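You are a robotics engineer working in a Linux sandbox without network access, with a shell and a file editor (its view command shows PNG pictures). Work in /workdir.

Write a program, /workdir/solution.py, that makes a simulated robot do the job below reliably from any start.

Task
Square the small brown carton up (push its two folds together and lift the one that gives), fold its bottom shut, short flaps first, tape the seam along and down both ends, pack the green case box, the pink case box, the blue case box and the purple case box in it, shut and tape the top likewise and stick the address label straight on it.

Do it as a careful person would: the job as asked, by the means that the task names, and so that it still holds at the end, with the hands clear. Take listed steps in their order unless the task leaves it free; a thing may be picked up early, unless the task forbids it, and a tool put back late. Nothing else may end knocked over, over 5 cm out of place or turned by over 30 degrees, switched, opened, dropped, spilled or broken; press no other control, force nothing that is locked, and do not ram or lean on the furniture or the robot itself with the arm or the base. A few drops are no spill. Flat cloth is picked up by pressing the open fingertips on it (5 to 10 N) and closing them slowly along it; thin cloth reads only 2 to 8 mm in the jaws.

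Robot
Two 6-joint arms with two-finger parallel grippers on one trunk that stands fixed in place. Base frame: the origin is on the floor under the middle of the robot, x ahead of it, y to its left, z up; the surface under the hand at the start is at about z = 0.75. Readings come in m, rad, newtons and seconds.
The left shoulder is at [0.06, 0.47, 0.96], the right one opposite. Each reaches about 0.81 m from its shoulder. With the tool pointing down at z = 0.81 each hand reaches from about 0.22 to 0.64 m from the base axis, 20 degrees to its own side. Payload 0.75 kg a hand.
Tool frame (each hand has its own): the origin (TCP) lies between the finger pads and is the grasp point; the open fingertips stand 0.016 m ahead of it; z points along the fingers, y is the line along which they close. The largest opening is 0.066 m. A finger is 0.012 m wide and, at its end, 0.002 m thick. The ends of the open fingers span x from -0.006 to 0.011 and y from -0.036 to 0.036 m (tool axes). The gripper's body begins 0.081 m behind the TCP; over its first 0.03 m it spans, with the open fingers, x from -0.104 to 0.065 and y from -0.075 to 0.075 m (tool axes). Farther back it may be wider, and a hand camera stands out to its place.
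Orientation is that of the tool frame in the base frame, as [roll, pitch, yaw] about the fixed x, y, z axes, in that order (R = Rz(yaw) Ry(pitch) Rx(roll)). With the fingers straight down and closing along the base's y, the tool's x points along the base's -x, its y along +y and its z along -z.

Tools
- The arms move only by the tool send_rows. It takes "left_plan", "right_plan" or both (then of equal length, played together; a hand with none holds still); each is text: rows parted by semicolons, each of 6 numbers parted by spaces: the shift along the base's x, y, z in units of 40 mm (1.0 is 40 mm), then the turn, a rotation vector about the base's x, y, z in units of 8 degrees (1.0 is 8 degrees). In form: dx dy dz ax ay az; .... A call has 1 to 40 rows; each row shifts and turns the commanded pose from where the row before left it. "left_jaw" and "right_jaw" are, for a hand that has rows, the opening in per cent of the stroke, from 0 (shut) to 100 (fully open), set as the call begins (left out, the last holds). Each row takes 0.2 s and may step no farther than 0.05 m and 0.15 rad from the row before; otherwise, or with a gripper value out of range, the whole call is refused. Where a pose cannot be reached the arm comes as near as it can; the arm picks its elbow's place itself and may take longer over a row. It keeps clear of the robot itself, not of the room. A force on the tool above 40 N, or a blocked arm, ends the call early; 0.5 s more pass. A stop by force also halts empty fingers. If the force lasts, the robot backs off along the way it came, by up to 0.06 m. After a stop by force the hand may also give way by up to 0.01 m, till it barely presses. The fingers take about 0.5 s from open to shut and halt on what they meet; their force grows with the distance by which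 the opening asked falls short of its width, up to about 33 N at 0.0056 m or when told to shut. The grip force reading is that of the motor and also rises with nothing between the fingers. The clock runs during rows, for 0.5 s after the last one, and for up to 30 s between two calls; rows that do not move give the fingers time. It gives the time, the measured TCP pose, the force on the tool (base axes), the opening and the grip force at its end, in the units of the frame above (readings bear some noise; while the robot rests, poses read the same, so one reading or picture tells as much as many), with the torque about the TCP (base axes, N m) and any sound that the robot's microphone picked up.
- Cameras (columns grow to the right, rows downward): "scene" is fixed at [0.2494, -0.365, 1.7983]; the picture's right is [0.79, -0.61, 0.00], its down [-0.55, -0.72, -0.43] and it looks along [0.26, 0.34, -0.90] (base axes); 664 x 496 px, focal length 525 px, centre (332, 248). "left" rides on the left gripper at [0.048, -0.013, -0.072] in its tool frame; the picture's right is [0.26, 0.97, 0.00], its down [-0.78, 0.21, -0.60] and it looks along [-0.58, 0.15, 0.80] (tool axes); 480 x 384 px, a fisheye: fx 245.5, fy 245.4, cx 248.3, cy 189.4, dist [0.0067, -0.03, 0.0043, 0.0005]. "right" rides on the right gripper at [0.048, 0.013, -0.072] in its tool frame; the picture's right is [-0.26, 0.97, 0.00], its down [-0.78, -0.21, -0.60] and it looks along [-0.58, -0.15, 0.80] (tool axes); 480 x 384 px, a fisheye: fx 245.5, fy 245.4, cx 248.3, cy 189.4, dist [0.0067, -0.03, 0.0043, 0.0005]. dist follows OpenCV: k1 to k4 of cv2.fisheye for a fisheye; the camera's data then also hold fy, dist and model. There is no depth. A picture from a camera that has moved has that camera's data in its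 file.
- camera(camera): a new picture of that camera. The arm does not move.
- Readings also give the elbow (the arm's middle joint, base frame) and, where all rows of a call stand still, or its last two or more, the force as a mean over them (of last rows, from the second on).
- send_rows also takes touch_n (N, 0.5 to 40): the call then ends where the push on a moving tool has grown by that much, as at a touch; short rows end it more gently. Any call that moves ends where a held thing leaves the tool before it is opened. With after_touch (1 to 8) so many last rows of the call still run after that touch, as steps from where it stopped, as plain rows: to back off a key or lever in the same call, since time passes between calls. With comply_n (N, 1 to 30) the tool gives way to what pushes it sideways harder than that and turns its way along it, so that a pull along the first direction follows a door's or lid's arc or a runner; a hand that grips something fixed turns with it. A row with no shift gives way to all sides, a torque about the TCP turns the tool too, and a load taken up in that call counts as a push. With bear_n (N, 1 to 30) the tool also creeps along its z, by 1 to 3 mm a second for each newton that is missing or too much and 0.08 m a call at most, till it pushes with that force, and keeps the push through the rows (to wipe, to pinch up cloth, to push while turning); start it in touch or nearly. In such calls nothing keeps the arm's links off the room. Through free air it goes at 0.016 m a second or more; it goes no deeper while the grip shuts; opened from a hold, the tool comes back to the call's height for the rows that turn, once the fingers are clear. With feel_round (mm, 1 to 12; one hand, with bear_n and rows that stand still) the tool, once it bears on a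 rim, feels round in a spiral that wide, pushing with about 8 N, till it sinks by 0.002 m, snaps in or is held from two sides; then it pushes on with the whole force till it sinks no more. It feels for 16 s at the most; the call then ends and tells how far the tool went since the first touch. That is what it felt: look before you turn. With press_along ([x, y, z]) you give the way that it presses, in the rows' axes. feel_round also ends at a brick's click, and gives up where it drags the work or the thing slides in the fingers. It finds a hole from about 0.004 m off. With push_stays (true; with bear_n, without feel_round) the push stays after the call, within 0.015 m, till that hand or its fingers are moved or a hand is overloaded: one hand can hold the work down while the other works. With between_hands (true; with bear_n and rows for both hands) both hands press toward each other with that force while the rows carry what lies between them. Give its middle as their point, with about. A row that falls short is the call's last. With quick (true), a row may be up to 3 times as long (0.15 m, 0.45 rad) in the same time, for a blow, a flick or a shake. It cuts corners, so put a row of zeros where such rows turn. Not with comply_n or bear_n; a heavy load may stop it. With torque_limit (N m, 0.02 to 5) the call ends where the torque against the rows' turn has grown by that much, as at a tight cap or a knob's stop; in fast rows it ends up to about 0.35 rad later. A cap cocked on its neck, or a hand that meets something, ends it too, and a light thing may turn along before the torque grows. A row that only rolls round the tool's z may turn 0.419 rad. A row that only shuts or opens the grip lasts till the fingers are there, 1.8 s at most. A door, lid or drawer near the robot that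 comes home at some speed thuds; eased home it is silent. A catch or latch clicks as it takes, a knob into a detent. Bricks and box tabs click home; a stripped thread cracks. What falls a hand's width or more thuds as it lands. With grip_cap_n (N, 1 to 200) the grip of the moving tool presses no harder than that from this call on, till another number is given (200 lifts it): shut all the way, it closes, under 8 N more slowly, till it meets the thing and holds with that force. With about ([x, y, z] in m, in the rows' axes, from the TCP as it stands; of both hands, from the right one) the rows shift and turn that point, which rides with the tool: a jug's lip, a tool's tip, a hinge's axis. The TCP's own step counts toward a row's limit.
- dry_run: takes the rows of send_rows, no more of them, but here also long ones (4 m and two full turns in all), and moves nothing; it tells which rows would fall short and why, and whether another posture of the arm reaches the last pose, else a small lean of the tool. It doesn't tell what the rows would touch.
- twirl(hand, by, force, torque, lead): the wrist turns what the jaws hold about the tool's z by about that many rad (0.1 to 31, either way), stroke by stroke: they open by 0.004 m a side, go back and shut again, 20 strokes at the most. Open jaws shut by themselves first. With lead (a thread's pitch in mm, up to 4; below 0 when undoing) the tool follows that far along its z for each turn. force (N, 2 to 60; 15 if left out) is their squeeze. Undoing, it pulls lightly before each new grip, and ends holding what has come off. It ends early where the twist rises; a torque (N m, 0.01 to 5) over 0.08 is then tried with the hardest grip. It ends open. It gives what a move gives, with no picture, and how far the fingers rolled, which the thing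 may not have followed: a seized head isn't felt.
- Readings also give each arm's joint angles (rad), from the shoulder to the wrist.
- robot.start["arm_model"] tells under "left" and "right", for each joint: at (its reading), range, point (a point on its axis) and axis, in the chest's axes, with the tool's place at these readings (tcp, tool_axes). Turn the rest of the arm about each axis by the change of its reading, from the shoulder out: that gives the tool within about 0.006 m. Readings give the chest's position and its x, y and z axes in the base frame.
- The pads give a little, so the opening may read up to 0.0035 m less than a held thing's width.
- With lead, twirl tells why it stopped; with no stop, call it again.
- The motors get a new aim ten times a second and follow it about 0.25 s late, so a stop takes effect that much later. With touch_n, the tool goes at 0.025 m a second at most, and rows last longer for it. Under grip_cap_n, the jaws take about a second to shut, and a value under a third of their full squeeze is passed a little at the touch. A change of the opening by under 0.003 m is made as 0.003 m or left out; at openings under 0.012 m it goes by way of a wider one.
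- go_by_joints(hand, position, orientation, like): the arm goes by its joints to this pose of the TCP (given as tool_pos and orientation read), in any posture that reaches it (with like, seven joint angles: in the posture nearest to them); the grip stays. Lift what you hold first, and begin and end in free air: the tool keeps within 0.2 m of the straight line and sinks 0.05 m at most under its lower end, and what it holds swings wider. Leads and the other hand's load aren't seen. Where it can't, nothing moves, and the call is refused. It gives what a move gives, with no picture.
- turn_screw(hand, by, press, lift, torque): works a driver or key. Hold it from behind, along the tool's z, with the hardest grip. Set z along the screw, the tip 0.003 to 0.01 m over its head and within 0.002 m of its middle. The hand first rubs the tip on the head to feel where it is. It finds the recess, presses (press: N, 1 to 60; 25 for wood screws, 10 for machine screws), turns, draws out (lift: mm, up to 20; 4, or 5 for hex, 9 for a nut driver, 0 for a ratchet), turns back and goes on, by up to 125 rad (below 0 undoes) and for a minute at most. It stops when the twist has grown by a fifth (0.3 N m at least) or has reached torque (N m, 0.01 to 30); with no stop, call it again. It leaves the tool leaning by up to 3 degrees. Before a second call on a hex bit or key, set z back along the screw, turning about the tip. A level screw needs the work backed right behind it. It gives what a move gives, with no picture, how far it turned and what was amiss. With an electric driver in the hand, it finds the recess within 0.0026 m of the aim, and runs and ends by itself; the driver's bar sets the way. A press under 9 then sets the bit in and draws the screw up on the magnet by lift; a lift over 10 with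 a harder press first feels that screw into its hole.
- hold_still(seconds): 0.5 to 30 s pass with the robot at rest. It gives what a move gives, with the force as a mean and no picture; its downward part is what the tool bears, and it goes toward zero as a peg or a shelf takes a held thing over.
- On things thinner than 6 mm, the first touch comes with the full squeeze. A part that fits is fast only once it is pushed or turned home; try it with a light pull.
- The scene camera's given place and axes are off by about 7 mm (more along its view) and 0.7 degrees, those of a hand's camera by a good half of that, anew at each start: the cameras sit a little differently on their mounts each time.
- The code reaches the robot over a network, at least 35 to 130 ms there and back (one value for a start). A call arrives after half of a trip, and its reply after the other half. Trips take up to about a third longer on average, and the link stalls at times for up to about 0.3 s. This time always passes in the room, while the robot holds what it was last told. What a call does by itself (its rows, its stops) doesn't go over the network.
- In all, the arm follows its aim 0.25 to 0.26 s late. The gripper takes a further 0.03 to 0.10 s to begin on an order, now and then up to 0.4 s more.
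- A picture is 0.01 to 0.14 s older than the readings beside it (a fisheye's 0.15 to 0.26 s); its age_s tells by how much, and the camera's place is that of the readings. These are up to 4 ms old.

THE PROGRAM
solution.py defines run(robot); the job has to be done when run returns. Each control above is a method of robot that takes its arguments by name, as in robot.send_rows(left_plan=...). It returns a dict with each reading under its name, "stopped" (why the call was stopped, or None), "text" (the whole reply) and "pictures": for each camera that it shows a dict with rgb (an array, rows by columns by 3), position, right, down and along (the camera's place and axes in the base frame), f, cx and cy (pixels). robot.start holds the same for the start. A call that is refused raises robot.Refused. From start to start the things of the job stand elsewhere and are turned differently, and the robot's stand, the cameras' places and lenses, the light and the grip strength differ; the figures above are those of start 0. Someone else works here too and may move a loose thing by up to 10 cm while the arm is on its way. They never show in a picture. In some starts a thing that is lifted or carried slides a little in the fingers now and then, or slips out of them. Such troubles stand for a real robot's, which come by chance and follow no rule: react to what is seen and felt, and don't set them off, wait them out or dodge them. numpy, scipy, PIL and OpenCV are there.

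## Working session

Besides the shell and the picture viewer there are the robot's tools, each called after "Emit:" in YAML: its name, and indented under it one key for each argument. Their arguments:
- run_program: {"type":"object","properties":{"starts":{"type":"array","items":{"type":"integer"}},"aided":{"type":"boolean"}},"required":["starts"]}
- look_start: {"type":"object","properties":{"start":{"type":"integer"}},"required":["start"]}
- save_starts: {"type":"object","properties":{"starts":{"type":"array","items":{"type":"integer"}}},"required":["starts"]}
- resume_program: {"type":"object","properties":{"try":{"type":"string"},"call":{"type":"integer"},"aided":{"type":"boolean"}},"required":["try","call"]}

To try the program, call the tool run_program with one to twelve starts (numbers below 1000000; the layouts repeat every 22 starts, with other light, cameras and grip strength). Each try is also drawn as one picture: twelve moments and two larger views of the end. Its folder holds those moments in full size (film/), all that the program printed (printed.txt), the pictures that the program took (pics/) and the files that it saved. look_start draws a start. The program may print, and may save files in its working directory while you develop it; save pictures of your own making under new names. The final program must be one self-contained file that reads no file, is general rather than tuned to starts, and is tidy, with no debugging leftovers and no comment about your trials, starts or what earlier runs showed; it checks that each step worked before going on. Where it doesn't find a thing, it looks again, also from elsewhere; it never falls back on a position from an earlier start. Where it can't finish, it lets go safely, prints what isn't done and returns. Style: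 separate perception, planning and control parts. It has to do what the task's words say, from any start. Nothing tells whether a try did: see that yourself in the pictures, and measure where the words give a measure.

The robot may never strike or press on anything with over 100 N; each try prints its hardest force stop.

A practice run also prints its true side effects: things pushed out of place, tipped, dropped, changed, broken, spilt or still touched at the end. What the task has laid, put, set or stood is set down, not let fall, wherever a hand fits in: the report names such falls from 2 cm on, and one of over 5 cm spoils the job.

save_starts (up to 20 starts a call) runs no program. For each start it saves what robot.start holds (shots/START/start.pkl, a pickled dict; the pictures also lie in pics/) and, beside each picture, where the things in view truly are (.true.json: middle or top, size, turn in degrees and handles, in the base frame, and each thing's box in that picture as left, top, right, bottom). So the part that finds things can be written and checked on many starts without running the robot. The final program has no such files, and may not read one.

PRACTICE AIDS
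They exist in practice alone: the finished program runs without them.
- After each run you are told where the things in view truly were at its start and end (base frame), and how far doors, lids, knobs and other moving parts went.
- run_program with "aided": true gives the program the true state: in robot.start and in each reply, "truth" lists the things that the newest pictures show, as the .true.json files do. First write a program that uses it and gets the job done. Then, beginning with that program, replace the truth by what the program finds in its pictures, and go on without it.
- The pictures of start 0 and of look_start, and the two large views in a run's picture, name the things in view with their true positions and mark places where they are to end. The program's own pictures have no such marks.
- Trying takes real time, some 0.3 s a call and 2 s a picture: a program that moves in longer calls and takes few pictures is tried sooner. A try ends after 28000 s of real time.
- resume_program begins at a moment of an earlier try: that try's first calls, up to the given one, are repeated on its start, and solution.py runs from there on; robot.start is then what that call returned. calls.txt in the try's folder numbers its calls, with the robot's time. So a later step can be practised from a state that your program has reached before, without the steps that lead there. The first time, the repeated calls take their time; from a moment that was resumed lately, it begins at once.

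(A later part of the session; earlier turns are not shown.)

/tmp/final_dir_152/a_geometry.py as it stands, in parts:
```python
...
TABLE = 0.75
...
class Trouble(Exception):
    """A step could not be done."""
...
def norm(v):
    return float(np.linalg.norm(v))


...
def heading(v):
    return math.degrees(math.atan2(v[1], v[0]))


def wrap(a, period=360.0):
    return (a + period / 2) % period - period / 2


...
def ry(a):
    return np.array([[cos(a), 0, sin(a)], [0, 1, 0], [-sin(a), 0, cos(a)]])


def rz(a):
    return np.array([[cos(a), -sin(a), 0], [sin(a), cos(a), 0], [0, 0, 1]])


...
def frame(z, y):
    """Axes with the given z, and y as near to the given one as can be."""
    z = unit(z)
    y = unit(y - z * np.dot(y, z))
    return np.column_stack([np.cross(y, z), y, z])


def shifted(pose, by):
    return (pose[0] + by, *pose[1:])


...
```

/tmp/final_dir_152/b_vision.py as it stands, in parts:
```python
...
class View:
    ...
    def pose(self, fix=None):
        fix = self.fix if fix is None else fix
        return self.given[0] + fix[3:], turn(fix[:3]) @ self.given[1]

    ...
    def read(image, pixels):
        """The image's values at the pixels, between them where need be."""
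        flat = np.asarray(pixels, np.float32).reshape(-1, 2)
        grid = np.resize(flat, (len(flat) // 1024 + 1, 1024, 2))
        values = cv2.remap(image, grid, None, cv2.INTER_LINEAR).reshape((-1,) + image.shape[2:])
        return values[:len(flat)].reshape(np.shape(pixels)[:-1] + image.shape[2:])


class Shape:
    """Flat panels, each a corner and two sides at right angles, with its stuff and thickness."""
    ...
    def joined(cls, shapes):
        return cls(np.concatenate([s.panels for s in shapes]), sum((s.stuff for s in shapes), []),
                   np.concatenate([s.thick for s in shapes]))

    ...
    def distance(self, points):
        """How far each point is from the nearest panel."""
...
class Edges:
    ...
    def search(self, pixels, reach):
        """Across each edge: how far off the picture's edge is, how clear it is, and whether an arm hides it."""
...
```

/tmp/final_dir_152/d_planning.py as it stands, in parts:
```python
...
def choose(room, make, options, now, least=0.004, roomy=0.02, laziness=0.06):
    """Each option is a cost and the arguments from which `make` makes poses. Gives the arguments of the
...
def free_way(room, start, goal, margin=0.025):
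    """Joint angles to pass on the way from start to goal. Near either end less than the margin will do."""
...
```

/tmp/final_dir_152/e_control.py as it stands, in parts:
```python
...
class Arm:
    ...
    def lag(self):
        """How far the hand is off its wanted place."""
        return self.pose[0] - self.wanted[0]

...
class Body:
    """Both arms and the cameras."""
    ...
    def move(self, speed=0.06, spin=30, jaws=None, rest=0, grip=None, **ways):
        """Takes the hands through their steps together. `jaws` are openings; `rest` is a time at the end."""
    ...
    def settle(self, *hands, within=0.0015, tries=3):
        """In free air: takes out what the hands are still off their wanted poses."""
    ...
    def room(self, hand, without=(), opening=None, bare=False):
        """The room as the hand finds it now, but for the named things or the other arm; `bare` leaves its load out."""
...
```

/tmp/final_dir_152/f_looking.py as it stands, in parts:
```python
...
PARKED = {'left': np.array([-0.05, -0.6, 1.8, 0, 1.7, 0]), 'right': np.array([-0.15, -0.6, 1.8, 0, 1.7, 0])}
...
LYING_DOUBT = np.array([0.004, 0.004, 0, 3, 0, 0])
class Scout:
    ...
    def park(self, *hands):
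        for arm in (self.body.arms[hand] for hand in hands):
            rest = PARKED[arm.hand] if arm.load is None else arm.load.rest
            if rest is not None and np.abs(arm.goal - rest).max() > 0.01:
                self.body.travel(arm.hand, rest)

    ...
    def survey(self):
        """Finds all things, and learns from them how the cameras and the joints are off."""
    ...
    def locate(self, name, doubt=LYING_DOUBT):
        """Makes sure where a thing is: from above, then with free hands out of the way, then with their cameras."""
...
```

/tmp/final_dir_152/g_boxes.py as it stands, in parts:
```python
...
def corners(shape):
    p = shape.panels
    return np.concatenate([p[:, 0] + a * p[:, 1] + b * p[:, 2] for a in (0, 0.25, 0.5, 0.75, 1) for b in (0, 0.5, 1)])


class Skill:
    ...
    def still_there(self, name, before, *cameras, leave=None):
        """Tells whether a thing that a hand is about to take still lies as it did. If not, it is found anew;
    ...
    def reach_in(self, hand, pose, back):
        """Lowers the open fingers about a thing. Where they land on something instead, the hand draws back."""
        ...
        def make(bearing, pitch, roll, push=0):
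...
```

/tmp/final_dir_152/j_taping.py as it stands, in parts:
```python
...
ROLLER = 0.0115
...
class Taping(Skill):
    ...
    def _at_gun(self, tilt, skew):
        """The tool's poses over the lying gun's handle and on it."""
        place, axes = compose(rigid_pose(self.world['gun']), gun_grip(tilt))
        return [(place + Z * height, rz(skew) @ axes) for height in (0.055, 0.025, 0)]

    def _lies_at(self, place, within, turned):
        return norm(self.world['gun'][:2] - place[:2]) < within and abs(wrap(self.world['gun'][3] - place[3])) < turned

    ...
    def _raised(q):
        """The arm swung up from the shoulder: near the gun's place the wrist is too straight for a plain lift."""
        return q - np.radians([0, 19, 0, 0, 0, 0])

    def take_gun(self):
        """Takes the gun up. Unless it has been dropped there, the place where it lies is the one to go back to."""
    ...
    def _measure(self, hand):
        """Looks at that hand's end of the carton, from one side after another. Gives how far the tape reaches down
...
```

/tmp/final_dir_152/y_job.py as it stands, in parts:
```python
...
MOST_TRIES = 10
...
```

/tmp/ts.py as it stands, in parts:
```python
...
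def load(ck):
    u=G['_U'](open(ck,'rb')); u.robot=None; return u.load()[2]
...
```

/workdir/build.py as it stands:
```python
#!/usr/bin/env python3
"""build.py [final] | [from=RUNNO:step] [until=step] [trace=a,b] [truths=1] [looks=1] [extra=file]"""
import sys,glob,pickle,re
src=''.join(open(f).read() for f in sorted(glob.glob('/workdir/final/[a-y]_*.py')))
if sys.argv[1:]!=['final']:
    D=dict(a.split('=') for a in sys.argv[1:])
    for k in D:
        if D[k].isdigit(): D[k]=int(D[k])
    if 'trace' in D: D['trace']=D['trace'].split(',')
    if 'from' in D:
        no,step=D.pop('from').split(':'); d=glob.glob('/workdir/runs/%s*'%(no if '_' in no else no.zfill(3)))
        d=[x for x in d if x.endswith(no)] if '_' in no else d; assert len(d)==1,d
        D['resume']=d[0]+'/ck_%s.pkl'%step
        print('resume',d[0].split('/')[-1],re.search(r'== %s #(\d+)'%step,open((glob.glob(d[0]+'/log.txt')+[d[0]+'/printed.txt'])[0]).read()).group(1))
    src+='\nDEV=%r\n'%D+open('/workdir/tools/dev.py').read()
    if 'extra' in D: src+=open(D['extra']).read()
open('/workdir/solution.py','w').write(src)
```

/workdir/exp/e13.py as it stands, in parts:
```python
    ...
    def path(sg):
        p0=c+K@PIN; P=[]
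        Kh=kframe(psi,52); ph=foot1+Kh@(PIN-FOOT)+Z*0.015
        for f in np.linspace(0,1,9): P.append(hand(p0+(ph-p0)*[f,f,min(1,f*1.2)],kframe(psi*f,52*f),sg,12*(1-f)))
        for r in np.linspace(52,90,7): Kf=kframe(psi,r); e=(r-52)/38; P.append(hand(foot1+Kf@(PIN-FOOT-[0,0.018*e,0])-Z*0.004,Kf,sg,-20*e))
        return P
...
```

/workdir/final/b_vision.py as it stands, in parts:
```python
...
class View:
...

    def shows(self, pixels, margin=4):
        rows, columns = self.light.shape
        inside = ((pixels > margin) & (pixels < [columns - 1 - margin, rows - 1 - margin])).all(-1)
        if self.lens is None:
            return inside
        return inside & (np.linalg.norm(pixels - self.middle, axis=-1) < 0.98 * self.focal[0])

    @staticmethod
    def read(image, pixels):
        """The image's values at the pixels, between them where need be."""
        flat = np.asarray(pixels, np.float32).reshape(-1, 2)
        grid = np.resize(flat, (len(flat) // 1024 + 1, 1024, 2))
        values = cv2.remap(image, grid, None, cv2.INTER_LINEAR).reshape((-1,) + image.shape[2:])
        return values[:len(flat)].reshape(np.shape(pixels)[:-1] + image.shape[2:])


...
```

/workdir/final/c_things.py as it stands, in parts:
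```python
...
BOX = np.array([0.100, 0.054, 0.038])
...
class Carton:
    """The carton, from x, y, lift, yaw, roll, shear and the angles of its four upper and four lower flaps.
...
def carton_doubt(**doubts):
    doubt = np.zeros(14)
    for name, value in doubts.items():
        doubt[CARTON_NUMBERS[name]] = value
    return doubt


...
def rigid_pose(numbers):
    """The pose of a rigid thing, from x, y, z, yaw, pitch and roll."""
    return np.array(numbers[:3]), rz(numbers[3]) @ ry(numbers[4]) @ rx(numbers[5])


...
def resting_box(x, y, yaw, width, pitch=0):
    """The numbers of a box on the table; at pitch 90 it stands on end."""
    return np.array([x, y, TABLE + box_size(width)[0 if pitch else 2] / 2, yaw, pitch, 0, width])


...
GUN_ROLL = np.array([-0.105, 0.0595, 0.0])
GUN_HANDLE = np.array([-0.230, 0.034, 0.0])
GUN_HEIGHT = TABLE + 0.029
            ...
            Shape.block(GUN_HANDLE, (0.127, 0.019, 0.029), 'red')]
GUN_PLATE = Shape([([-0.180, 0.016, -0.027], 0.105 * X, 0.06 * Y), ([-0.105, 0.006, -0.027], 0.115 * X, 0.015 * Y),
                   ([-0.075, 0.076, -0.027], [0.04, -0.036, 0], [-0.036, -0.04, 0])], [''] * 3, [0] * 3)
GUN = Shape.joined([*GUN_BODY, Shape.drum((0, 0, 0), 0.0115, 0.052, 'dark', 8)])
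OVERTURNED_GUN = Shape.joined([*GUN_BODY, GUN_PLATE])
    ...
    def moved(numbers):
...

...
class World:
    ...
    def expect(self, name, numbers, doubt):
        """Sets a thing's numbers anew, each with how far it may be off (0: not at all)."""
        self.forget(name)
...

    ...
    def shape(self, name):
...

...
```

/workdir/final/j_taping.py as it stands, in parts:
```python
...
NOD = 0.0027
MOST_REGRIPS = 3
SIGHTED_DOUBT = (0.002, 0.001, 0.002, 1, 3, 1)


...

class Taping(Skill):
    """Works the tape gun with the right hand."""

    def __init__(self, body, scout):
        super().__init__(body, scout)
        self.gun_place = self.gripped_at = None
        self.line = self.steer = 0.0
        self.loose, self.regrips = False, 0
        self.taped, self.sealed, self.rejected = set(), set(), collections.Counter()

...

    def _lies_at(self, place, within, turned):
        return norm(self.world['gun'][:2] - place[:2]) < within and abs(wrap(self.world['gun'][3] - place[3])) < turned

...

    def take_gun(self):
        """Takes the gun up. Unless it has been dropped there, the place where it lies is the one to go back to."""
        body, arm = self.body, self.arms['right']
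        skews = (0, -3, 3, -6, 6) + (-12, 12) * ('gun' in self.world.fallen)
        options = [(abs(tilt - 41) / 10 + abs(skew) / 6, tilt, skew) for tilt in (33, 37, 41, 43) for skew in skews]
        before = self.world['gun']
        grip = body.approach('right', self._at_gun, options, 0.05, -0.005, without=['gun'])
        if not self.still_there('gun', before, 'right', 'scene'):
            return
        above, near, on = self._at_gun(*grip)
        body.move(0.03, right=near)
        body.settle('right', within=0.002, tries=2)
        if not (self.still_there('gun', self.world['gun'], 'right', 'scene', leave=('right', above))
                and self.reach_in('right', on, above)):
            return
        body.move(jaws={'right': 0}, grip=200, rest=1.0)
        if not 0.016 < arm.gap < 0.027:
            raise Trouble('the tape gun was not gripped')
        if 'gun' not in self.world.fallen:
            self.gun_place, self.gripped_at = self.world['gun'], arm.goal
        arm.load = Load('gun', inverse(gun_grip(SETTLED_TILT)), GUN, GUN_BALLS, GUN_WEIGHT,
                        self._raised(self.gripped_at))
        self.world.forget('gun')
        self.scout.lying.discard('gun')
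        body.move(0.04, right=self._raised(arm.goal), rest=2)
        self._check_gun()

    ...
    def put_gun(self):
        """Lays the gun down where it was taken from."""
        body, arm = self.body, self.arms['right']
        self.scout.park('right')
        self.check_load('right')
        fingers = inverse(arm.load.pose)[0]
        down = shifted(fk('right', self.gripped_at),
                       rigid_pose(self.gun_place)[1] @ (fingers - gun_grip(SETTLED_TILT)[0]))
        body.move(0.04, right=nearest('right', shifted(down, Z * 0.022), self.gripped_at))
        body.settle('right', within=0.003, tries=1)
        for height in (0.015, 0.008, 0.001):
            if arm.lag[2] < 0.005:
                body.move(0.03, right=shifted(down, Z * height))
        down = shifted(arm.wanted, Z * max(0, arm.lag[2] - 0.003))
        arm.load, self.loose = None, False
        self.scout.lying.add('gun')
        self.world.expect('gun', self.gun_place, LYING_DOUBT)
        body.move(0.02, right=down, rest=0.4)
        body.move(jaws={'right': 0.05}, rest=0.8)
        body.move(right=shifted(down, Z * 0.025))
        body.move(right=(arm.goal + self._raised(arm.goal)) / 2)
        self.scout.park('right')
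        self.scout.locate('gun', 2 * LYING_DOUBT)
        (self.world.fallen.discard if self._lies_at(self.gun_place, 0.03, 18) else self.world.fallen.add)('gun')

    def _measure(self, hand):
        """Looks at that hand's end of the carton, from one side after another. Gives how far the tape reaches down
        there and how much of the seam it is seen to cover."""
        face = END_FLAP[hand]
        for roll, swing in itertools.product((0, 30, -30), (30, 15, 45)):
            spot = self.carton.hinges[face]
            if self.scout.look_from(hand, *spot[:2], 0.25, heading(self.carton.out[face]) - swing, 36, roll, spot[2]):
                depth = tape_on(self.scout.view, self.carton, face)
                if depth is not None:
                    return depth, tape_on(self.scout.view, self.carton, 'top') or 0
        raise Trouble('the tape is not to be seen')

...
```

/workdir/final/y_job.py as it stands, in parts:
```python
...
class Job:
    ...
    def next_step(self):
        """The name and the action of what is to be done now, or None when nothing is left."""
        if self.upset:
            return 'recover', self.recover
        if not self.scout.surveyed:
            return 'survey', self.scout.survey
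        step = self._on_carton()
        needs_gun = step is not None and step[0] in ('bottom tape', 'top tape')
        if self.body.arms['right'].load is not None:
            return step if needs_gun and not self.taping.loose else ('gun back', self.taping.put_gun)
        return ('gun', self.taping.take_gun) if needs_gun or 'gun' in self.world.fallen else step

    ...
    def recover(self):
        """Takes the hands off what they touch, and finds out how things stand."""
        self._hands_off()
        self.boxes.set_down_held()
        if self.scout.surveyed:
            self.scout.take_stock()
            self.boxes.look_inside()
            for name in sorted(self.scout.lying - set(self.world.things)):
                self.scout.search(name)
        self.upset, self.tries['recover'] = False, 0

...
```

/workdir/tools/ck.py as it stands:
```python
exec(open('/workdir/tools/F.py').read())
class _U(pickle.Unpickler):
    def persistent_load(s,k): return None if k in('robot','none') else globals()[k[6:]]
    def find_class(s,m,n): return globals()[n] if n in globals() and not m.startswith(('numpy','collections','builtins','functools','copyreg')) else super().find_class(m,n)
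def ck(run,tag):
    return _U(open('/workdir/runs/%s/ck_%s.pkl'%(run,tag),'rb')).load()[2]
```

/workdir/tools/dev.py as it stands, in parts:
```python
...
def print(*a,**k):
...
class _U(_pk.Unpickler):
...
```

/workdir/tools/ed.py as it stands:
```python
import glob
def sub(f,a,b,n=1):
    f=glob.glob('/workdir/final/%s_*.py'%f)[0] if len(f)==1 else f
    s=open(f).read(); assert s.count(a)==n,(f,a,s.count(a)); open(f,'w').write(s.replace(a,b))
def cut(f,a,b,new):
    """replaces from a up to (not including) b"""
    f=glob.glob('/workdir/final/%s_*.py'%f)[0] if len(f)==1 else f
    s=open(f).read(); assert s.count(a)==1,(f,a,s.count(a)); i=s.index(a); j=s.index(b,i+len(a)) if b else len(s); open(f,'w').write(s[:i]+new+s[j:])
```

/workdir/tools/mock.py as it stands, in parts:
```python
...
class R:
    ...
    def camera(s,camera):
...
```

```bash
cd /workdir && python3 - <<'E'
import sys
sys.path.insert(0,'tools')
from ed import *
cut('c',"GUN_PLATE = Shape(","GUN = Shape.joined(","""GUN_PLATE = Shape([([-0.186, 0.018, -0.027], 0.111 * X, 0.059 * Y),
                   ([-0.186, 0.016, -0.027], [0.19, -0.02, 0], [0.002, 0.019, 0]),
                   ([-0.075, 0.077, -0.027], [0.04, -0.036, 0], [-0.036, -0.04, 0])], [''] * 3, [0] * 3)
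""")
sub('j',"""class Taping(Skill):
""","""def tail_grip(gun, flip, slope=0):
    \"\"\"The tool's pose at the end of the gun's handle, when that is raised by `slope` with the nose on the table.\"\"\"
    place, axes = rigid_pose(gun)
    nose = place + axes @ [ROLLER, GUN_HANDLE[1], 0] - Z * (GUN_HEIGHT - TABLE)
    tail = rz(gun[3]) @ ry(slope) @ [-TAIL_TO_NOSE, 0, GUN_HEIGHT - TABLE]
    return nose + tail, frame(rz(gun[3]) @ ry(-0.4 * slope) @ -Z, flip * axes[:, 1])


class Taping(Skill):
""")
sub('j',"""MOST_REGRIPS = 3
""","""MOST_REGRIPS = 3
TAIL_TO_NOSE, HANGING_GRIP = 0.278, 20
""")
cut('j',"    def take_gun(self):","        if 'gun' not in self.world.fallen:\n            self.gun_place","""    def _grip_handle(self, over, force):
        \"\"\"Shuts the fingers on the handle, unless the gun has moved. `over` gives the tool's poses over it and on it.\"\"\"
        body = self.body
        if not self.still_there('gun', self.world['gun'], 'right', 'scene'):
            return False
        above, near, on = over()
        body.move(0.03, right=near)
        body.settle('right', within=0.002, tries=2)
        if not (self.still_there('gun', self.world['gun'], 'right', 'scene', leave=('right', above))
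                and self.reach_in('right', on, above)):
            return False
        body.move(jaws={'right': 0}, grip=force, rest=1.0 if force > HANGING_GRIP else 1.6)
        if not 0.016 < self.arms['right'].gap < 0.027:
            raise Trouble('the tape gun was not gripped')
        return True

    def _let_go(self):
        \"\"\"Opens the fingers about the laid gun, and makes sure that it lies in its place.\"\"\"
        body, arm = self.body, self.arms['right']
        self.scout.lying.add('gun')
        self.world.expect('gun', self.gun_place, LYING_DOUBT)
        body.move(jaws={'right': 0.05}, rest=0.8)
        body.move(right=shifted(arm.wanted, Z * 0.025))
        body.move(right=(arm.goal + self._raised(arm.goal)) / 2)
        self.scout.park('right')
        self.scout.locate('gun', 2 * LYING_DOUBT)
        (self.world.fallen.discard if self._lies_at(self.gun_place, 0.03, 18) else self.world.fallen.add)('gun')

    def _lay_right(self):
        \"\"\"Lifts a dropped gun by its tail until it hangs, turns it, and lays it down in its place, nose first.\"\"\"
        def way(flip, more):
            on, home = tail_grip(self.world['gun'], flip), tail_grip(self.gun_place, flip)
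            up = Z * (TAIL_TO_NOSE + 0.025)
            spot = home[0] + rz(self.gun_place[3]) @ X * 0.12 + up
            angle = wrap(heading(home[1][:, 1]) - heading(on[1][:, 1])) + more
            return [shifted(on, Z * 0.055), shifted(on, Z * 0.025), on, shifted(on, up),
                    *[(spot, rz(angle * share) @ on[1]) for share in np.linspace(0, 1, 5)],
                    *[shifted(tail_grip(self.gun_place, flip, slope), Z * slope * 3e-4) for slope in range(90, -1, -10)]]

        options = [(abs(more) / 360, flip, more) for flip in (1, -1) for more in (0, 360, -360)]
        chosen = self.body.approach('right', way, options, 0.05, without=['gun'])
        if self._grip_handle(lambda: way(*chosen)[:3], HANGING_GRIP):
            self.body.move(0.05, right=way(*chosen)[3:], rest=0.4)
            self._let_go()

    def fetch_gun(self):
        \"\"\"Takes the gun up. If it has been dropped so that this cannot be done, it is first laid right.\"\"\"
        try:
            if not self.world['gun'][5]:
                return self._take_gun()
        except NoRoom:
            if 'gun' not in self.world.fallen:
                raise
        return self._lay_right()

    def _take_gun(self):
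        \"\"\"Unless the gun has been dropped there, the place where it lies is the one to go back to.\"\"\"
        body, arm = self.body, self.arms['right']
        skews = (0, -3, 3, -6, 6) + (-12, 12) * ('gun' in self.world.fallen)
        options = [(abs(tilt - 41) / 10 + abs(skew) / 6, tilt, skew) for tilt in (33, 37, 41, 43) for skew in skews]
        grip = body.approach('right', self._at_gun, options, 0.05, -0.005, without=['gun'])
        if not self._grip_handle(lambda: self._at_gun(*grip), 200):
            return
""")
cut('j',"        down = shifted(arm.wanted, Z * max(0, arm.lag[2] - 0.003))","    def _measure(","""        down = shifted(arm.wanted, Z * max(0, arm.lag[2] - 0.003))
        arm.load, self.loose = None, False
        self.scout.lying.add('gun')
        self.world.expect('gun', self.gun_place, LYING_DOUBT)
        body.move(0.02, right=down, rest=0.4)
        self._let_go()

""")
sub('j',"""        body, arm = self.body, self.arms['right']
        self.scout.lying.add('gun')
        self.world.expect('gun', self.gun_place, LYING_DOUBT)
        body.move(jaws={'right': 0.05}, rest=0.8)
""","""        body, arm = self.body, self.arms['right']
        body.move(jaws={'right': 0.05}, rest=0.8)
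""")
sub('j',"""            self.body.move(0.05, right=way(*chosen)[3:], rest=0.4)
            self._let_go()
""","""            self.body.move(0.05, right=way(*chosen)[3:], rest=0.4)
            self.world.expect('gun', self.gun_place, LYING_DOUBT)
            self._let_go()
""")
sub('y',"self.taping.take_gun","self.taping.fetch_gun")
E
grep -n "def back_off" -A28 final/g_boxes.py; cat > /tmp/a.py <<'E'
exec(open('/workdir/tools/ck.py').read())
S=ck('141_start115','bottom_tape'); b=S['body']; T=S['taping']; arm=b.arms['right']; arm.load=None; arm.goal=PARKED['right']; w=b.world; w.fallen.add('gun')
class Done(Exception): pass
def approach(hand,make,options,opening=None,least=.004,**room):
    a,q,c=choose(b.room(hand,opening=opening,**room),make,options,arm.goal,least); free_way(b.room(hand,opening=opening),arm.goal,q); raise Done(make.__name__[:3])
b.approach=approach
for roll in (0,180):
  for x,y in ((.59,-.51),(.50,-.47),(.42,-.42),(.40,-.55),(.62,-.40)):
    o=[]
    for yaw in (-135,-90,-60,-40,-20,0,20,40,60,90,135,180):
        g=np.array([0,0,GUN_HEIGHT,yaw,0,roll]); g[:2]=np.array([x,y])-(rigid_pose(g)[1]@GUN_ROLL)[:2]; w.expect('gun',g,LYING_DOUBT)
        C=corners(w.shape('gun'))
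        if C[:,1].min()<w.wall or Carton(w['carton']).shape.distance(C).min()<.005 or C[:,0].min()<.2: o.append(' . '); continue
        try: T.fetch_gun()
        except Done as e: o.append(str(e))
        except NoRoom: o.append('NO ')
    print(roll,x,y,' '.join(o))
E
python3 /tmp/a.py
```

```text
111:    def back_off(self, hand):
112-        """Ends any push, lets go of what is no load, and draws the hand back by the clearest of a few ways."""
113-        body, arm = self.body, self.arms[hand]
114-        body.move(**{hand: []}, rest=1.0)
115-        self._lost(hand)
116-        if np.abs(arm.joints - PARKED[hand]).max() < 0.2:
117-            return
118-        arm.goal, arm.trim = arm.joints, np.zeros(6)
119-        jaws = {hand: max(arm.opening, min(arm.gap + 0.014, WIDE))} if arm.load is None else {}
120-        body.move(0.03, **{hand: arm.goal}, jaws=jaws, rest=0.4)
121-        room, here = body.room(hand), arm.wanted
122-        ways = [nearest(hand, backed(here, back, up), arm.goal)
123-                for back, up in ((0.05, 0.01), (0.04, 0.03), (0.02, 0.05), (0, 0.06))]
124-        ways = [q for q in ways if q is not None and np.abs(q - arm.goal).max() < 0.8]
125-        if ways:
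126-            body.move(0.03, **{hand: max(ways, key=lambda q: room.clearance(q) + room.clearance((q + arm.goal) / 2))})
127-
128-    def drag(self, hand, name, spot, goal, force, opening):
129-        """Presses the fingertips on a spot of a thing's top and slides it to the goal (x, y, yaw). They grip the
130-        better, the steeper they stand."""
131-        now = self.world[name]
132-        middle, swing = np.r_[now[:2], 0], goal[2] - now[3]
133-
134-        def make(bearing, pitch, roll, push=0):
135-            axes = pointing(rz(bearing) @ X, pitch, roll)
136-            path = [with_tip(middle + share * np.r_[goal[:2] - now[:2], 0] + rz(share * swing) @ (spot - middle),
137-                             rz(share * swing) @ axes) for share in (0, 0.5, 1)]
138-            way = np.r_[unit(goal[:2] - now[:2]) * 0.3, -1]
139-            on = [(*shifted(pose, Z * (0.004 + 0.005 * cos(pitch))), push * (way if k else -Z))
0 0.59 -0.51 NO  _at _at _at _at _at _at NO   .   .  NO  NO 
0 0.5 -0.47 _at  .  _at _at _at _at _at _at NO  NO  NO  NO 
0 0.42 -0.42 NO   .  _at _at _at _at _at _at _at _at _at _at
0 0.4 -0.55 _at  .   .   .  _at way NO   .   .   .   .  _at
0 0.62 -0.4 NO  NO  NO   .  _at _at _at _at _at _at NO  NO 
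180 0.59 -0.51 NO  NO  NO  way way NO  way NO   .   .   .  NO 
180 0.5 -0.47 NO  NO  NO  way way NO  way way NO  NO  NO  NO 
180 0.42 -0.42 NO   .  NO  way way NO  way way way NO  way NO 
180 0.4 -0.55  .   .  way way way NO  NO  NO   .   .   .  NO 
180 0.62 -0.4 NO  NO   .  NO  NO  NO  way way way NO  NO  NO 
```

```bash
cd /workdir && python3 - <<'E'
import sys
sys.path.insert(0,'tools')
from ed import *
cut('j',"    def _lay_right(self):","    def fetch_gun(self):","""    def _lay_right(self):
        \"\"\"Lifts a dropped gun by its tail until it hangs, turns it, and lays it down at its place, nose first.\"\"\"
        def laid(swing):
            home = self.gun_place
            return home + np.r_[(rz(home[3]) - rz(home[3] + swing)) @ GUN_ROLL, swing, 0, 0]

        def way(flip, swing, more):
            on, end = tail_grip(self.world['gun'], flip), tail_grip(laid(swing), flip)
            hanging = rigid_pose(self.gun_place)[0] + [-0.15, 0.04, TAIL_TO_NOSE + 0.025]
            angle = wrap(heading(end[1][:, 1]) - heading(on[1][:, 1])) + more
            down = [shifted(tail_grip(laid(swing), flip, slope), Z * slope * 3e-4) for slope in range(90, -1, -10)]
            return [*[shifted(on, Z * height) for height in (0.055, 0.025, 0, 0.1)],
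                    *[(hanging, rz(angle * share) @ on[1]) for share in np.linspace(0, 1, 5)], *down]

        options = [(abs(swing) / 30 + abs(more) / 360, flip, swing, more)
                   for flip in (1, -1) for swing in (0, -15, 15, -30, 30) for more in (0, 360, -360)]
        chosen = self.body.approach('right', way, options, 0.05, without=['gun'])
        if self._grip_handle(lambda: way(*chosen)[:3], HANGING_GRIP):
            self.body.move(0.05, right=way(*chosen)[3:], rest=0.4)
            self.world.expect('gun', laid(chosen[1]), LYING_DOUBT)
            self._let_go()

""")
E
python3 /tmp/a.py
```

```text
0 0.59 -0.51 NO  _at _at _at _at _at _at NO   .   .  NO  NO 
0 0.5 -0.47 _at  .  _at _at _at _at _at _at NO  NO  NO  NO 
0 0.42 -0.42 NO   .  _at _at _at _at _at _at _at _at _at _at
0 0.4 -0.55 _at  .   .   .  _at way NO   .   .   .   .  _at
0 0.62 -0.4 NO  NO  NO   .  _at _at _at _at _at _at NO  NO 
180 0.59 -0.51 NO  way way way way way way NO   .   .   .  NO 
180 0.5 -0.47 NO  NO  NO  way way way way way way NO  NO  NO 
180 0.42 -0.42 NO   .  NO  way way way way way way way way way
180 0.4 -0.55  .   .  way way way way NO  NO   .   .   .  way
180 0.62 -0.4 NO  NO   .  NO  NO  way way way way way NO  NO 
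```

```bash
cd /workdir && python3 - <<'E'
import sys
sys.path.insert(0,'tools')
from ed import *
sub('y',"""        return ('gun', self.taping.fetch_gun) if needs_gun or 'gun' in self.world.fallen else step
""","""        if 'gun' in self.world.fallen and not needs_gun and self.tries['dropped gun'] < MOST_TRIES / 2:
            return 'dropped gun', self.taping.fetch_gun
        return ('gun', self.taping.fetch_gun) if needs_gun else step
""")
sub('y',"sorted(self.scout.lying - set(self.world.things)):","sorted(self.scout.lying - set(self.world.things) - {'gun'}):")
sub('j',"""        try:
            if not self.world['gun'][5]:""","""        if 'gun' not in self.world:
            self.scout.search('gun')
        try:
            if not self.world['gun'][5]:""")
sub('j',"""        self.scout.locate('gun', 2 * LYING_DOUBT)
        (self.world.fallen.discard if self._lies_at(self.gun_place, 0.03, 18) else self.world.fallen.add)('gun')
""","""        self.world.fallen.add('gun')
        self.scout.locate('gun', 2 * LYING_DOUBT)
        if self._in_place():
            self.world.fallen.discard('gun')
""")
cut('j',"    def _lies_at(","    @staticmethod\n    def _raised","""    def _in_place(self):
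        off = self.world['gun'] - self.gun_place
        return norm(off[:2]) < 0.03 and np.abs(wrap(off[3:])).max() < 18

""")
E
grep -n "_lies_at" final/*.py; cat > /tmp/x137.py <<'E'

def dev_setup(job):
    u=_U(open('/workdir/runs/141_start115/ck_bottom_tape.pkl','rb')); u.robot=None; S=u.load()[2]
    if job.scout.surveyed: return
    w=job.world; job.body.robot.n=341
    w.expect('carton',S['world']['carton'],carton_doubt(place=.01,yaw=3)); w.fallen.add('gun')
    for c,v in dict(green=(.404,.56,14),pink=(.403,.439,-5),blue=(.545,.441,176),purple=(.545,.561,-155)).items(): w.expect(c,resting_box(*v,BOX[1]),[.003,.003,0,2,0,0])
    job.taping.gun_place,job.taping.gripped_at=S['taping'].gun_place,S['taping'].gripped_at; job.taping.taped={'bottom'}
    globals()['WALL_BEYOND_GUN']=.11
    def dev_survey(job): job.scout.survey(); job.world.wall=-.66; print('gun',job.world['gun'])
    globals()['dev_survey']=dev_survey
_mv=Body.move
def _mv2(self,*a,**k):
    import sys
    if sys._getframe(1).f_code.co_name=='_lay_right' or sys._getframe(2).f_code.co_name=='_lay_right' and sys._getframe(1).f_code.co_name=='g':
        for p in k['right']:
            _mv(self,0.05,right=p); r=self.robot.camera(camera='scene'); a=self.arms['right']
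            print('   #%d'%self.robot.n,np.round(a.pose[0],3),np.round(a.lag*1e3),'gap %.1f'%(a.gap*1e3),self.robot.last['right_contact_force'])
        return
    return _mv(self,*a,**k)
Body.move=_mv2
E
./build.py extra=/tmp/x137.py until=bottom_inspect loud=1 troubles=3; ls runs/141_start115/ck_bottom_tape.pkl
```

```text
runs/141_start115/ck_bottom_tape.pkl
```

Emit:
resume_program:
  try: "152_start137"
  call: 341

```text
start 137: the program ran to its end; ended at 885 s after 122 calls; force stops 0; side effects: none; picture: runs/153_start137/film.png
truly, at the start (base frame, m): small brown carton middle [0.417, -0.055, 0.752], turned -91.0 degrees; green case box middle [0.323, 0.17, 0.769], turned -17.0 degrees; small brown carton inside top [0.372, -0.055, 0.838], turned -91.0 degrees; pink case box middle [0.305, 0.282, 0.769], turned -92.0 degrees; blue case box middle [0.47, 0.201, 0.769], turned -138.0 degrees; purple case box middle [0.638, 0.11, 0.769], turned 177.0 degrees; address label middle [0.623, 0.223, 0.825], turned -84.0 degrees; small brown carton left bottom flap middle [0.328, -0.019, 0.759], turned to 0.0 degrees (shut 90.0, open 0.0); small brown carton front bottom flap middle [0.323, -0.054, 0.752], turned to 0.0 degrees (shut 90.0, open 0.0); small brown carton left wall middle [0.417, -0.02, 0.759], turned to 2.0 degrees (shut 90.0, open 0.0); small brown carton left top flap middle [0.507, -0.022, 0.759], turned to 0.0 degrees (shut 90.0, open 0.0); small brown carton front top flap middle [0.511, -0.057, 0.752], turned to 0.0 degrees (shut 90.0, open 0.0); small brown carton back bottom flap middle [0.321, -0.224, 0.762], turned to 0.0 degrees (shut 90.0, open 0.0); small brown carton back wall middle [0.414, -0.225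, 0.762], turned to 178.0 degrees (shut 90.0, open 0.0); small brown carton back top flap middle [0.508, -0.227, 0.762], turned to 0.0 degrees (shut 90.0, open 0.0); label feeder middle [0.648, 0.226, 0.787], turned -84.0 degrees
truly, at the end (base frame, m): small brown carton middle [0.386, -0.231, 0.886], turned -34.0 degrees; green case box middle [0.404, 0.56, 0.769], turned 14.0 degrees; small brown carton inside top [0.434, -0.159, 0.931], turned -34.0 degrees; pink case box middle [0.403, 0.439, 0.769], turned -5.0 degrees; blue case box middle [0.545, 0.441, 0.769], turned 176.0 degrees; purple case box middle [0.545, 0.561, 0.769], turned -155.0 degrees; address label middle [0.623, 0.223, 0.825], turned -84.0 degrees; small brown carton front bottom flap middle [0.41, -0.195, 0.937], turned to 90.2 degrees (shut 90.0, open 0.0); red tape gun middle [0.447, -0.443, 0.779], turned 8.0 degrees; small brown carton right bottom flap middle [0.503, -0.203, 0.933], turned to 90.0 degrees (shut 90.0, open 0.0)
truly, parts that move: small brown carton left bottom flap turns from 90 (shut) to 0 (open) degrees: 0 at the start, 0 to 136.9 on the way, 90 at the end; small brown carton front bottom flap turns from 90 (shut) to 0 (open) degrees: 0 at the start, 0 to 90.3 on the way, 90.2 at the end; small brown carton left wall turns from 90 (shut) to 0 (open) degrees: 2 at the start, 2 to 135 on the way, 87.7 at the end; small brown carton left top flap turns from 90 (shut) to 0 (open) degrees: 0 at the start, 0 to 0 on the way, -0 at the end; small brown carton front top flap turns from 90 (shut) to 0 (open) degrees: 0 at the start, -0.1 to 1.6 on the way, 0.1 at the end; small brown carton back bottom flap turns from 90 (shut) to 0 (open) degrees: 0 at the start, -5.3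 to 90.3 on the way, 90.3 at the end; small brown carton back wall turns from 90 (shut) to 0 (open) degrees: 178 at the start, 45 to 178 on the way, 92.3 at the end; small brown carton back top flap turns from 90 (shut) to 0 (open) degrees: 0 at the start, 0 to 1.5 on the way, 0.9 at the end
gun [  0.712  -0.58    0.779 347.896   0.    180.   ]
    est [ 435 -163  886] yaw 56.1 roll 0 sh -2.2 up [90 90 90 90]
== survey #380 t750
   #385 look right gun!
   #390 [ 0.442 -0.55   0.875] [-3.  1. -4.] gap 21.8 [-0.9, -0.7, -10.3]
   #392 [ 0.443 -0.446  1.077] [-1. -0. -5.] gap 21.8 [-9.8, -0.3, -9.8]
   #394 [ 0.443 -0.446  1.079] [-1.  0. -3.] gap 21.8 [-11.2, -0.9, -10.9]
   #396 [ 0.443 -0.445  1.079] [-0.  1. -3.] gap 21.8 [-3.2, 0.2, -3.6]
   #398 [ 0.444 -0.445  1.079] [ 0.  2. -3.] gap 21.8 [-4.0, -0.1, -4.5]
   #400 [ 0.444 -0.446  1.079] [ 0.  0. -3.] gap 21.8 [-5.5, -0.8, -6.3]
   #402 [ 0.626 -0.411  1.048] [-3. -1. -7.] gap 21.8 [-11.9, 0.0, -7.0]
   #404 [ 0.584 -0.428  1.043] [  0.  -2. -10.] gap 21.8 [12.9, -0.1, -3.6]
   #406 [ 0.538 -0.445  1.038] [-0. -1. -4.] gap 21.8 [11.0, -0.2, -0.2]
   #408 [ 0.496 -0.459  1.034] [ 1.  1. 10.] gap 21.8 [7.2, 1.6, 8.6]
   #410 [ 0.456 -0.476  1.003] [ 0. -2.  6.] gap 22.3 [6.3, 0.1, 6.9]
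   #412 [ 0.42  -0.49   0.964] [ 0. -3.  1.] gap 22.1 [8.8, -1.3, 1.9]
   #414 [ 0.391 -0.502  0.924] [ 1. -3.  1.] gap 22.1 [0.2, -1.0, 4.0]
   #416 [ 0.368 -0.508  0.88 ] [ 1. -1.  1.] gap 21.8 [1.7, -1.4, 4.5]
   #418 [ 0.35  -0.515  0.831] [ 0. -1.  1.] gap 21.8 [2.1, -0.2, 2.9]
   #420 [ 0.342 -0.518  0.782] [ 0. -1.  3.] gap 21.8 [0.2, -1.1, 8.8]
    est [ 434 -163  886] yaw 56.0 roll 0 sh -2.2 up [90 90 90 90]
== dropped_gun #426 t815
   #428 look right gun!
   #432 look right gun!
    est [ 434 -163  886] yaw 56.0 roll 0 sh -2.2 up [90 90 90 90]
== dropped_gun2 #439 t841
    est [ 434 -163  886] yaw 56.0 roll 0 sh -2.2 up [90 90 90 90]
== gun_back #453 t865
   tape scene top 1.0
   tape left 0 0.06
   tape left top 1.0
   tape right 2 0.06
   tape right top None
    est [ 434 -164  886] yaw 56.0 roll 0 sh -2.2 up [90 90 90 90]
== bottom_inspect #463 t885
```

```bash
cd /workdir && python3 - <<'E'
import cv2,numpy as np,glob,os
d='/workdir/runs/153_start137/'
cam=[int(l.split()[0]) for l in open(d+'calls.txt') if l.split()[0].isdigit() and 'camera' in l]
pics=sorted([f for f in glob.glob(d+'pics/*.png') if not os.path.basename(f).startswith('000')],key=lambda f:int(os.path.basename(f).split('_')[0]))
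cam=cam[-len(pics):]; ims=[]
for n,f in zip(cam,pics):
    if 'scene' in f and 386<=n<=454 and n not in (396,400,406,410,414,418,427,429,433,440):
        im=cv2.resize(cv2.imread(f)[0:250,364:664],(360,300),interpolation=cv2.INTER_CUBIC); cv2.putText(im,str(n),(4,14),0,.5,(0,0,255),1); ims.append(im)
ims=ims[:16]; ims+=[ims[0]*0]*(-len(ims)%4)
cv2.imwrite('/workdir/view/a.png',np.vstack([np.hstack(ims[i:i+4]) for i in range(0,len(ims),4)]))
E
```

```text
(no output)
```

View /workdir/view/a.png

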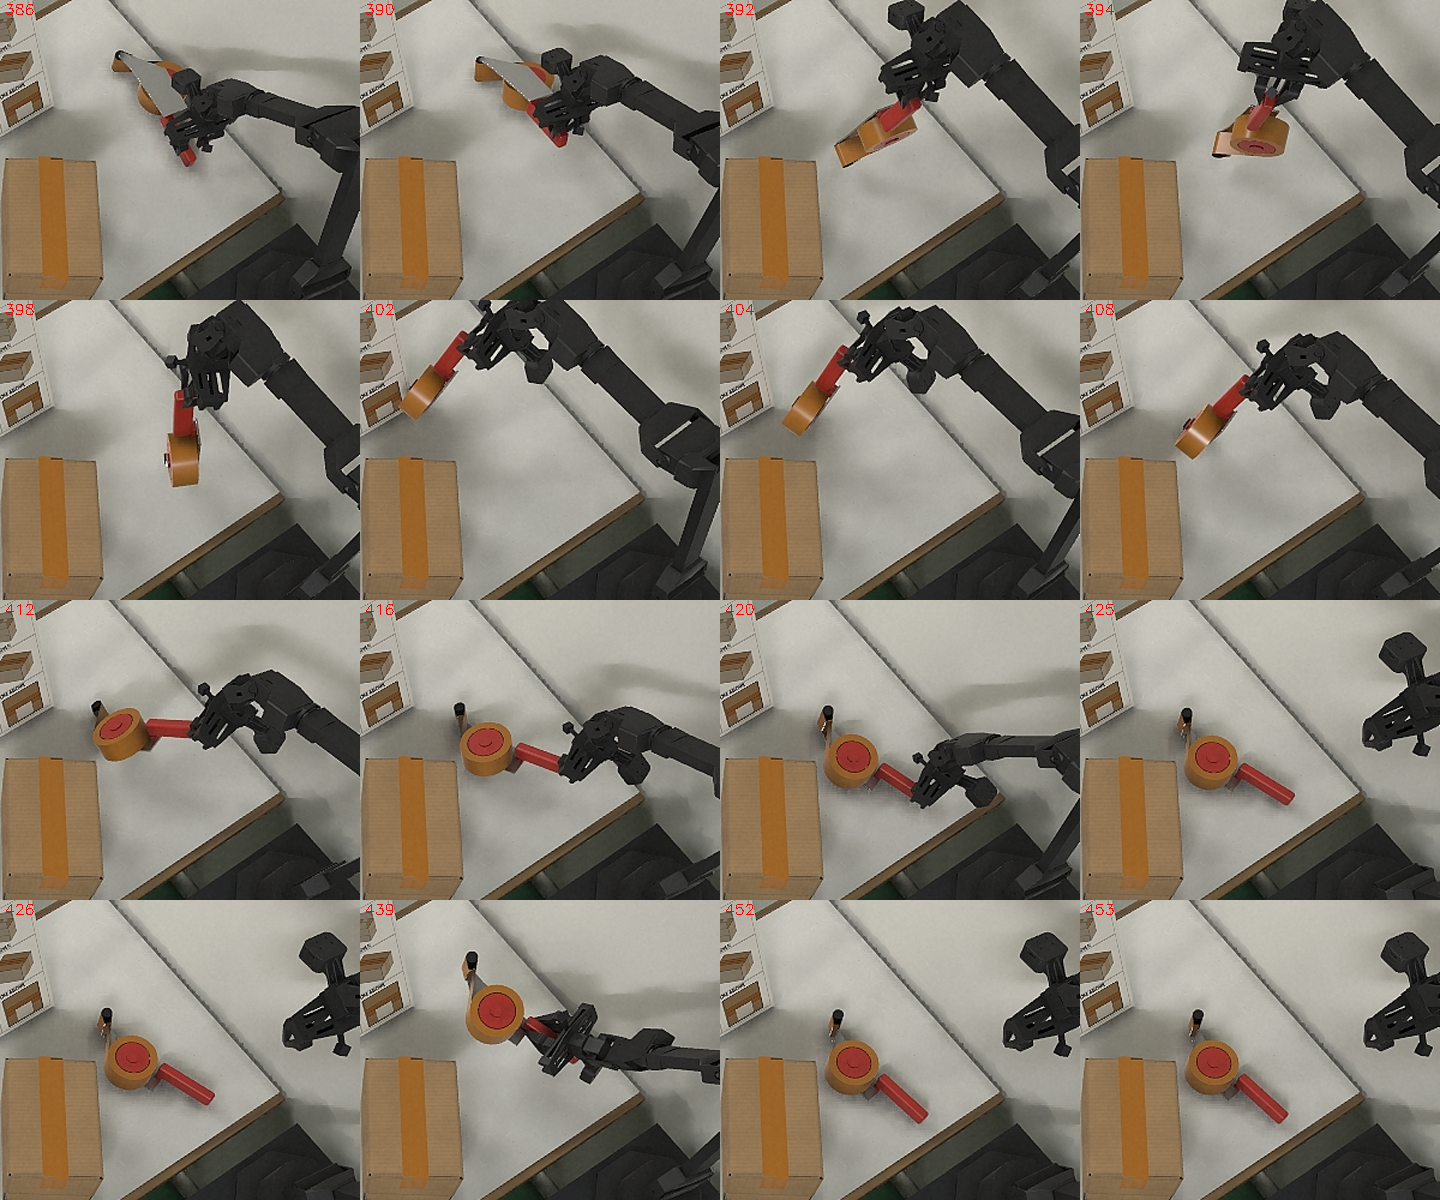

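```bash
cd /workdir && grep -c "look right gun!" runs/151_start*/log.txt | tr '\n' ' '; sed -i '/^_mv=Body.move/,$d' /tmp/x137.py; python3 tools/wrap.py; awk 'length>120 {print FILENAME": "$0}' final/*.py; ./build.py extra=/tmp/x137.py troubles=6
```

```text
runs/151_start122/log.txt:2 runs/151_start123/log.txt:0 runs/151_start124/log.txt:0 runs/151_start125/log.txt:2 runs/151_start126/log.txt:3 runs/151_start127/log.txt:4 runs/151_start128/log.txt:1 runs/151_start129/log.txt:0 runs/151_start130/log.txt:1 runs/151_start131/log.txt:0 runs/151_start132/log.txt:0 runs/151_start133/log.txt:0 final/j_taping.py:         """Shuts the fingers on the handle, unless the gun has moved. `over` gives the tool's poses over it and on it."""
```

Emit:
resume_program:
  try: "152_start137"
  call: 341

```text
start 137: the program ran to its end; ended at 1392 s after 498 calls; force stops 0; side effects: order gun is still touched; picture: runs/154_start137/film.png
truly, at the start (base frame, m): small brown carton middle [0.417, -0.055, 0.752], turned -91.0 degrees; green case box middle [0.323, 0.17, 0.769], turned -17.0 degrees; small brown carton inside top [0.372, -0.055, 0.838], turned -91.0 degrees; pink case box middle [0.305, 0.282, 0.769], turned -92.0 degrees; blue case box middle [0.47, 0.201, 0.769], turned -138.0 degrees; purple case box middle [0.638, 0.11, 0.769], turned 177.0 degrees; address label middle [0.623, 0.223, 0.825], turned -84.0 degrees; small brown carton left bottom flap middle [0.328, -0.019, 0.759], turned to 0.0 degrees (shut 90.0, open 0.0); small brown carton front bottom flap middle [0.323, -0.054, 0.752], turned to 0.0 degrees (shut 90.0, open 0.0); small brown carton left wall middle [0.417, -0.02, 0.759], turned to 2.0 degrees (shut 90.0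, open 0.0); small brown carton left top flap middle [0.507, -0.022, 0.759], turned to 0.0 degrees (shut 90.0, open 0.0); small brown carton front top flap middle [0.511, -0.057, 0.752], turned to 0.0 degrees (shut 90.0, open 0.0); small brown carton back bottom flap middle [0.321, -0.224, 0.762], turned to 0.0 degrees (shut 90.0, open 0.0); small brown carton back wall middle [0.414, -0.225, 0.762], turned to 178.0 degrees (shut 90.0, open 0.0); small brown carton back top flap middle [0.508, -0.227, 0.762], turned to 0.0 degrees (shut 90.0, open 0.0); label feeder middle [0.648, 0.226, 0.787], turned -84.0 degrees
truly, at the end (base frame, m): small brown carton middle [0.386, -0.231, 0.886], turned -34.0 degrees; green case box middle [0.404, 0.56, 0.769], turned 14.0 degrees; small brown carton inside top [0.434, -0.159, 0.931], turned -34.0 degrees; pink case box middle [0.403, 0.439, 0.769], turned -5.0 degrees; blue case box middle [0.545, 0.441, 0.769], turned 176.0 degrees; purple case box middle [0.545, 0.561, 0.769], turned -155.0 degrees; address label middle [0.623, 0.223, 0.825], turned -84.0 degrees; red tape gun middle [0.252, -0.549, 0.815], turned 25.0 degrees; small brown carton front bottom flap middle [0.41, -0.195, 0.937], turned to 90.2 degrees (shut 90.0, open 0.0); small brown carton right bottom flap middle [0.503, -0.203, 0.933], turned to 90.0 degrees (shut 90.0, open 0.0)
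truly, parts that move: small brown carton left bottom flap turns from 90 (shut) to 0 (open) degrees: 0 at the start, 0 to 90 on the way, 90 at the end; small brown carton front bottom flap turns from 90 (shut) to 0 (open) degrees: 0 at the start, 0 to 90.2 on the way, 90.2 at the end; small brown carton left wall turns from 90 (shut) to 0 (open) degrees: 2 at the start, 2 to 87.7 on the way, 87.7 at the end; small brown carton left top flap turns from 90 (shut) to 0 (open) degrees: 0 at the start, 0 to 0 on the way, -0 at the end; small brown carton front top flap turns from 90 (shut) to 0 (open) degrees: 0 at the start, 0 to 0.1 on the way, 0.1 at the end; small brown carton back bottom flap turns from 90 (shut) to 0 (open) degrees: 0 at the start, 0 to 90.3 on the way, 90.3 at the end; small brown carton back wall turns from 90 (shut) to 0 (open) degrees: 178 at the start, 92.3 to 178 on the way, 92.3 at the end; small brown carton back top flap turns from 90 (shut) to 0 (open) degrees: 0 at the start, 0 to 0.9 on the way, 0.9 at the end
Trouble at "survey": not found: gun
Trouble at "survey": not found: gun
Trouble at "survey": not found: gun
Trouble at "survey": not found: gun
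Trouble at "survey": not found: gun
Trouble at "survey": not found: gun
FAILED survey #839 Trouble('not found: gun')
```

```bash
cd /workdir; ls runs/154_start137/pics | grep png | head -24 | tr '\n' ' '; head -12 runs/154_start137/calls.txt | tr '\n' ';'; sed -n '340,350p' runs/154_start137/calls.txt | tr '\n' ';'; sed -n '340,350p' runs/153_start137/calls.txt | tr '\n' ';'; python3 - <<'E'
import cv2,numpy as np,glob,os
ims=[]
for r in ('153','154'):
    d='/workdir/runs/%s_start137/'%r
    pics=sorted(glob.glob(d+'pics/*.png'),key=lambda f:int(os.path.basename(f).split('_')[0]))
    sc=[f for f in pics if 'scene' in f]; rt=[f for f in pics if 'right' in f]
    for f in sc[:3]+rt[:1]:
        im=cv2.imread(f); im=cv2.resize(im[0:330,264:664] if 'scene' in f else im,(380,314),interpolation=cv2.INTER_CUBIC); cv2.putText(im,r+' '+os.path.basename(f),(4,14),0,.5,(0,0,255),1); ims.append(im)
cv2.imwrite('/workdir/view/a.png',np.vstack([np.hstack(ims[i:i+4]) for i in range(0,len(ims),4)]))
E
```

```text
394_scene.png 397_left.png 400_left.png 403_left.png 406_left.png 409_left.png 413_right.png 416_right.png 419_right.png 423_right.png 426_right.png 428_scene.png 431_left.png 434_left.png 437_left.png 440_left.png 443_left.png 447_right.png 450_right.png 453_right.png 456_right.png 460_right.png 462_scene.png 463_scene.png 1 0.8 s go_by_joints;2 3.1 s send_rows;3 3.9 s go_by_joints;4 8.3 s send_rows;5 8.4 s camera;6 16.0 s send_rows;7 17.0 s send_rows;8 17.1 s camera;9 19.4 s send_rows;10 20.4 s send_rows;11 20.5 s camera;12 23.0 s send_rows;340 688.0 s send_rows;341 693.7 s send_rows;342 694.5 s go_by_joints;343 695.3 s send_rows;344 696.1 s go_by_joints;345 703.6 s send_rows;346 703.7 s camera;347 707.3 s send_rows;348 708.3 s send_rows;349 708.4 s camera;350 710.4 s send_rows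;340 688.0 s send_rows;341 694.2 s send_rows;342 695.1 s go_by_joints;343 695.9 s send_rows;344 696.7 s go_by_joints;345 704.2 s send_rows;346 704.3 s camera;347 709.2 s send_rows;348 710.2 s send_rows;349 710.3 s camera;350 712.0 s send_rows;
```

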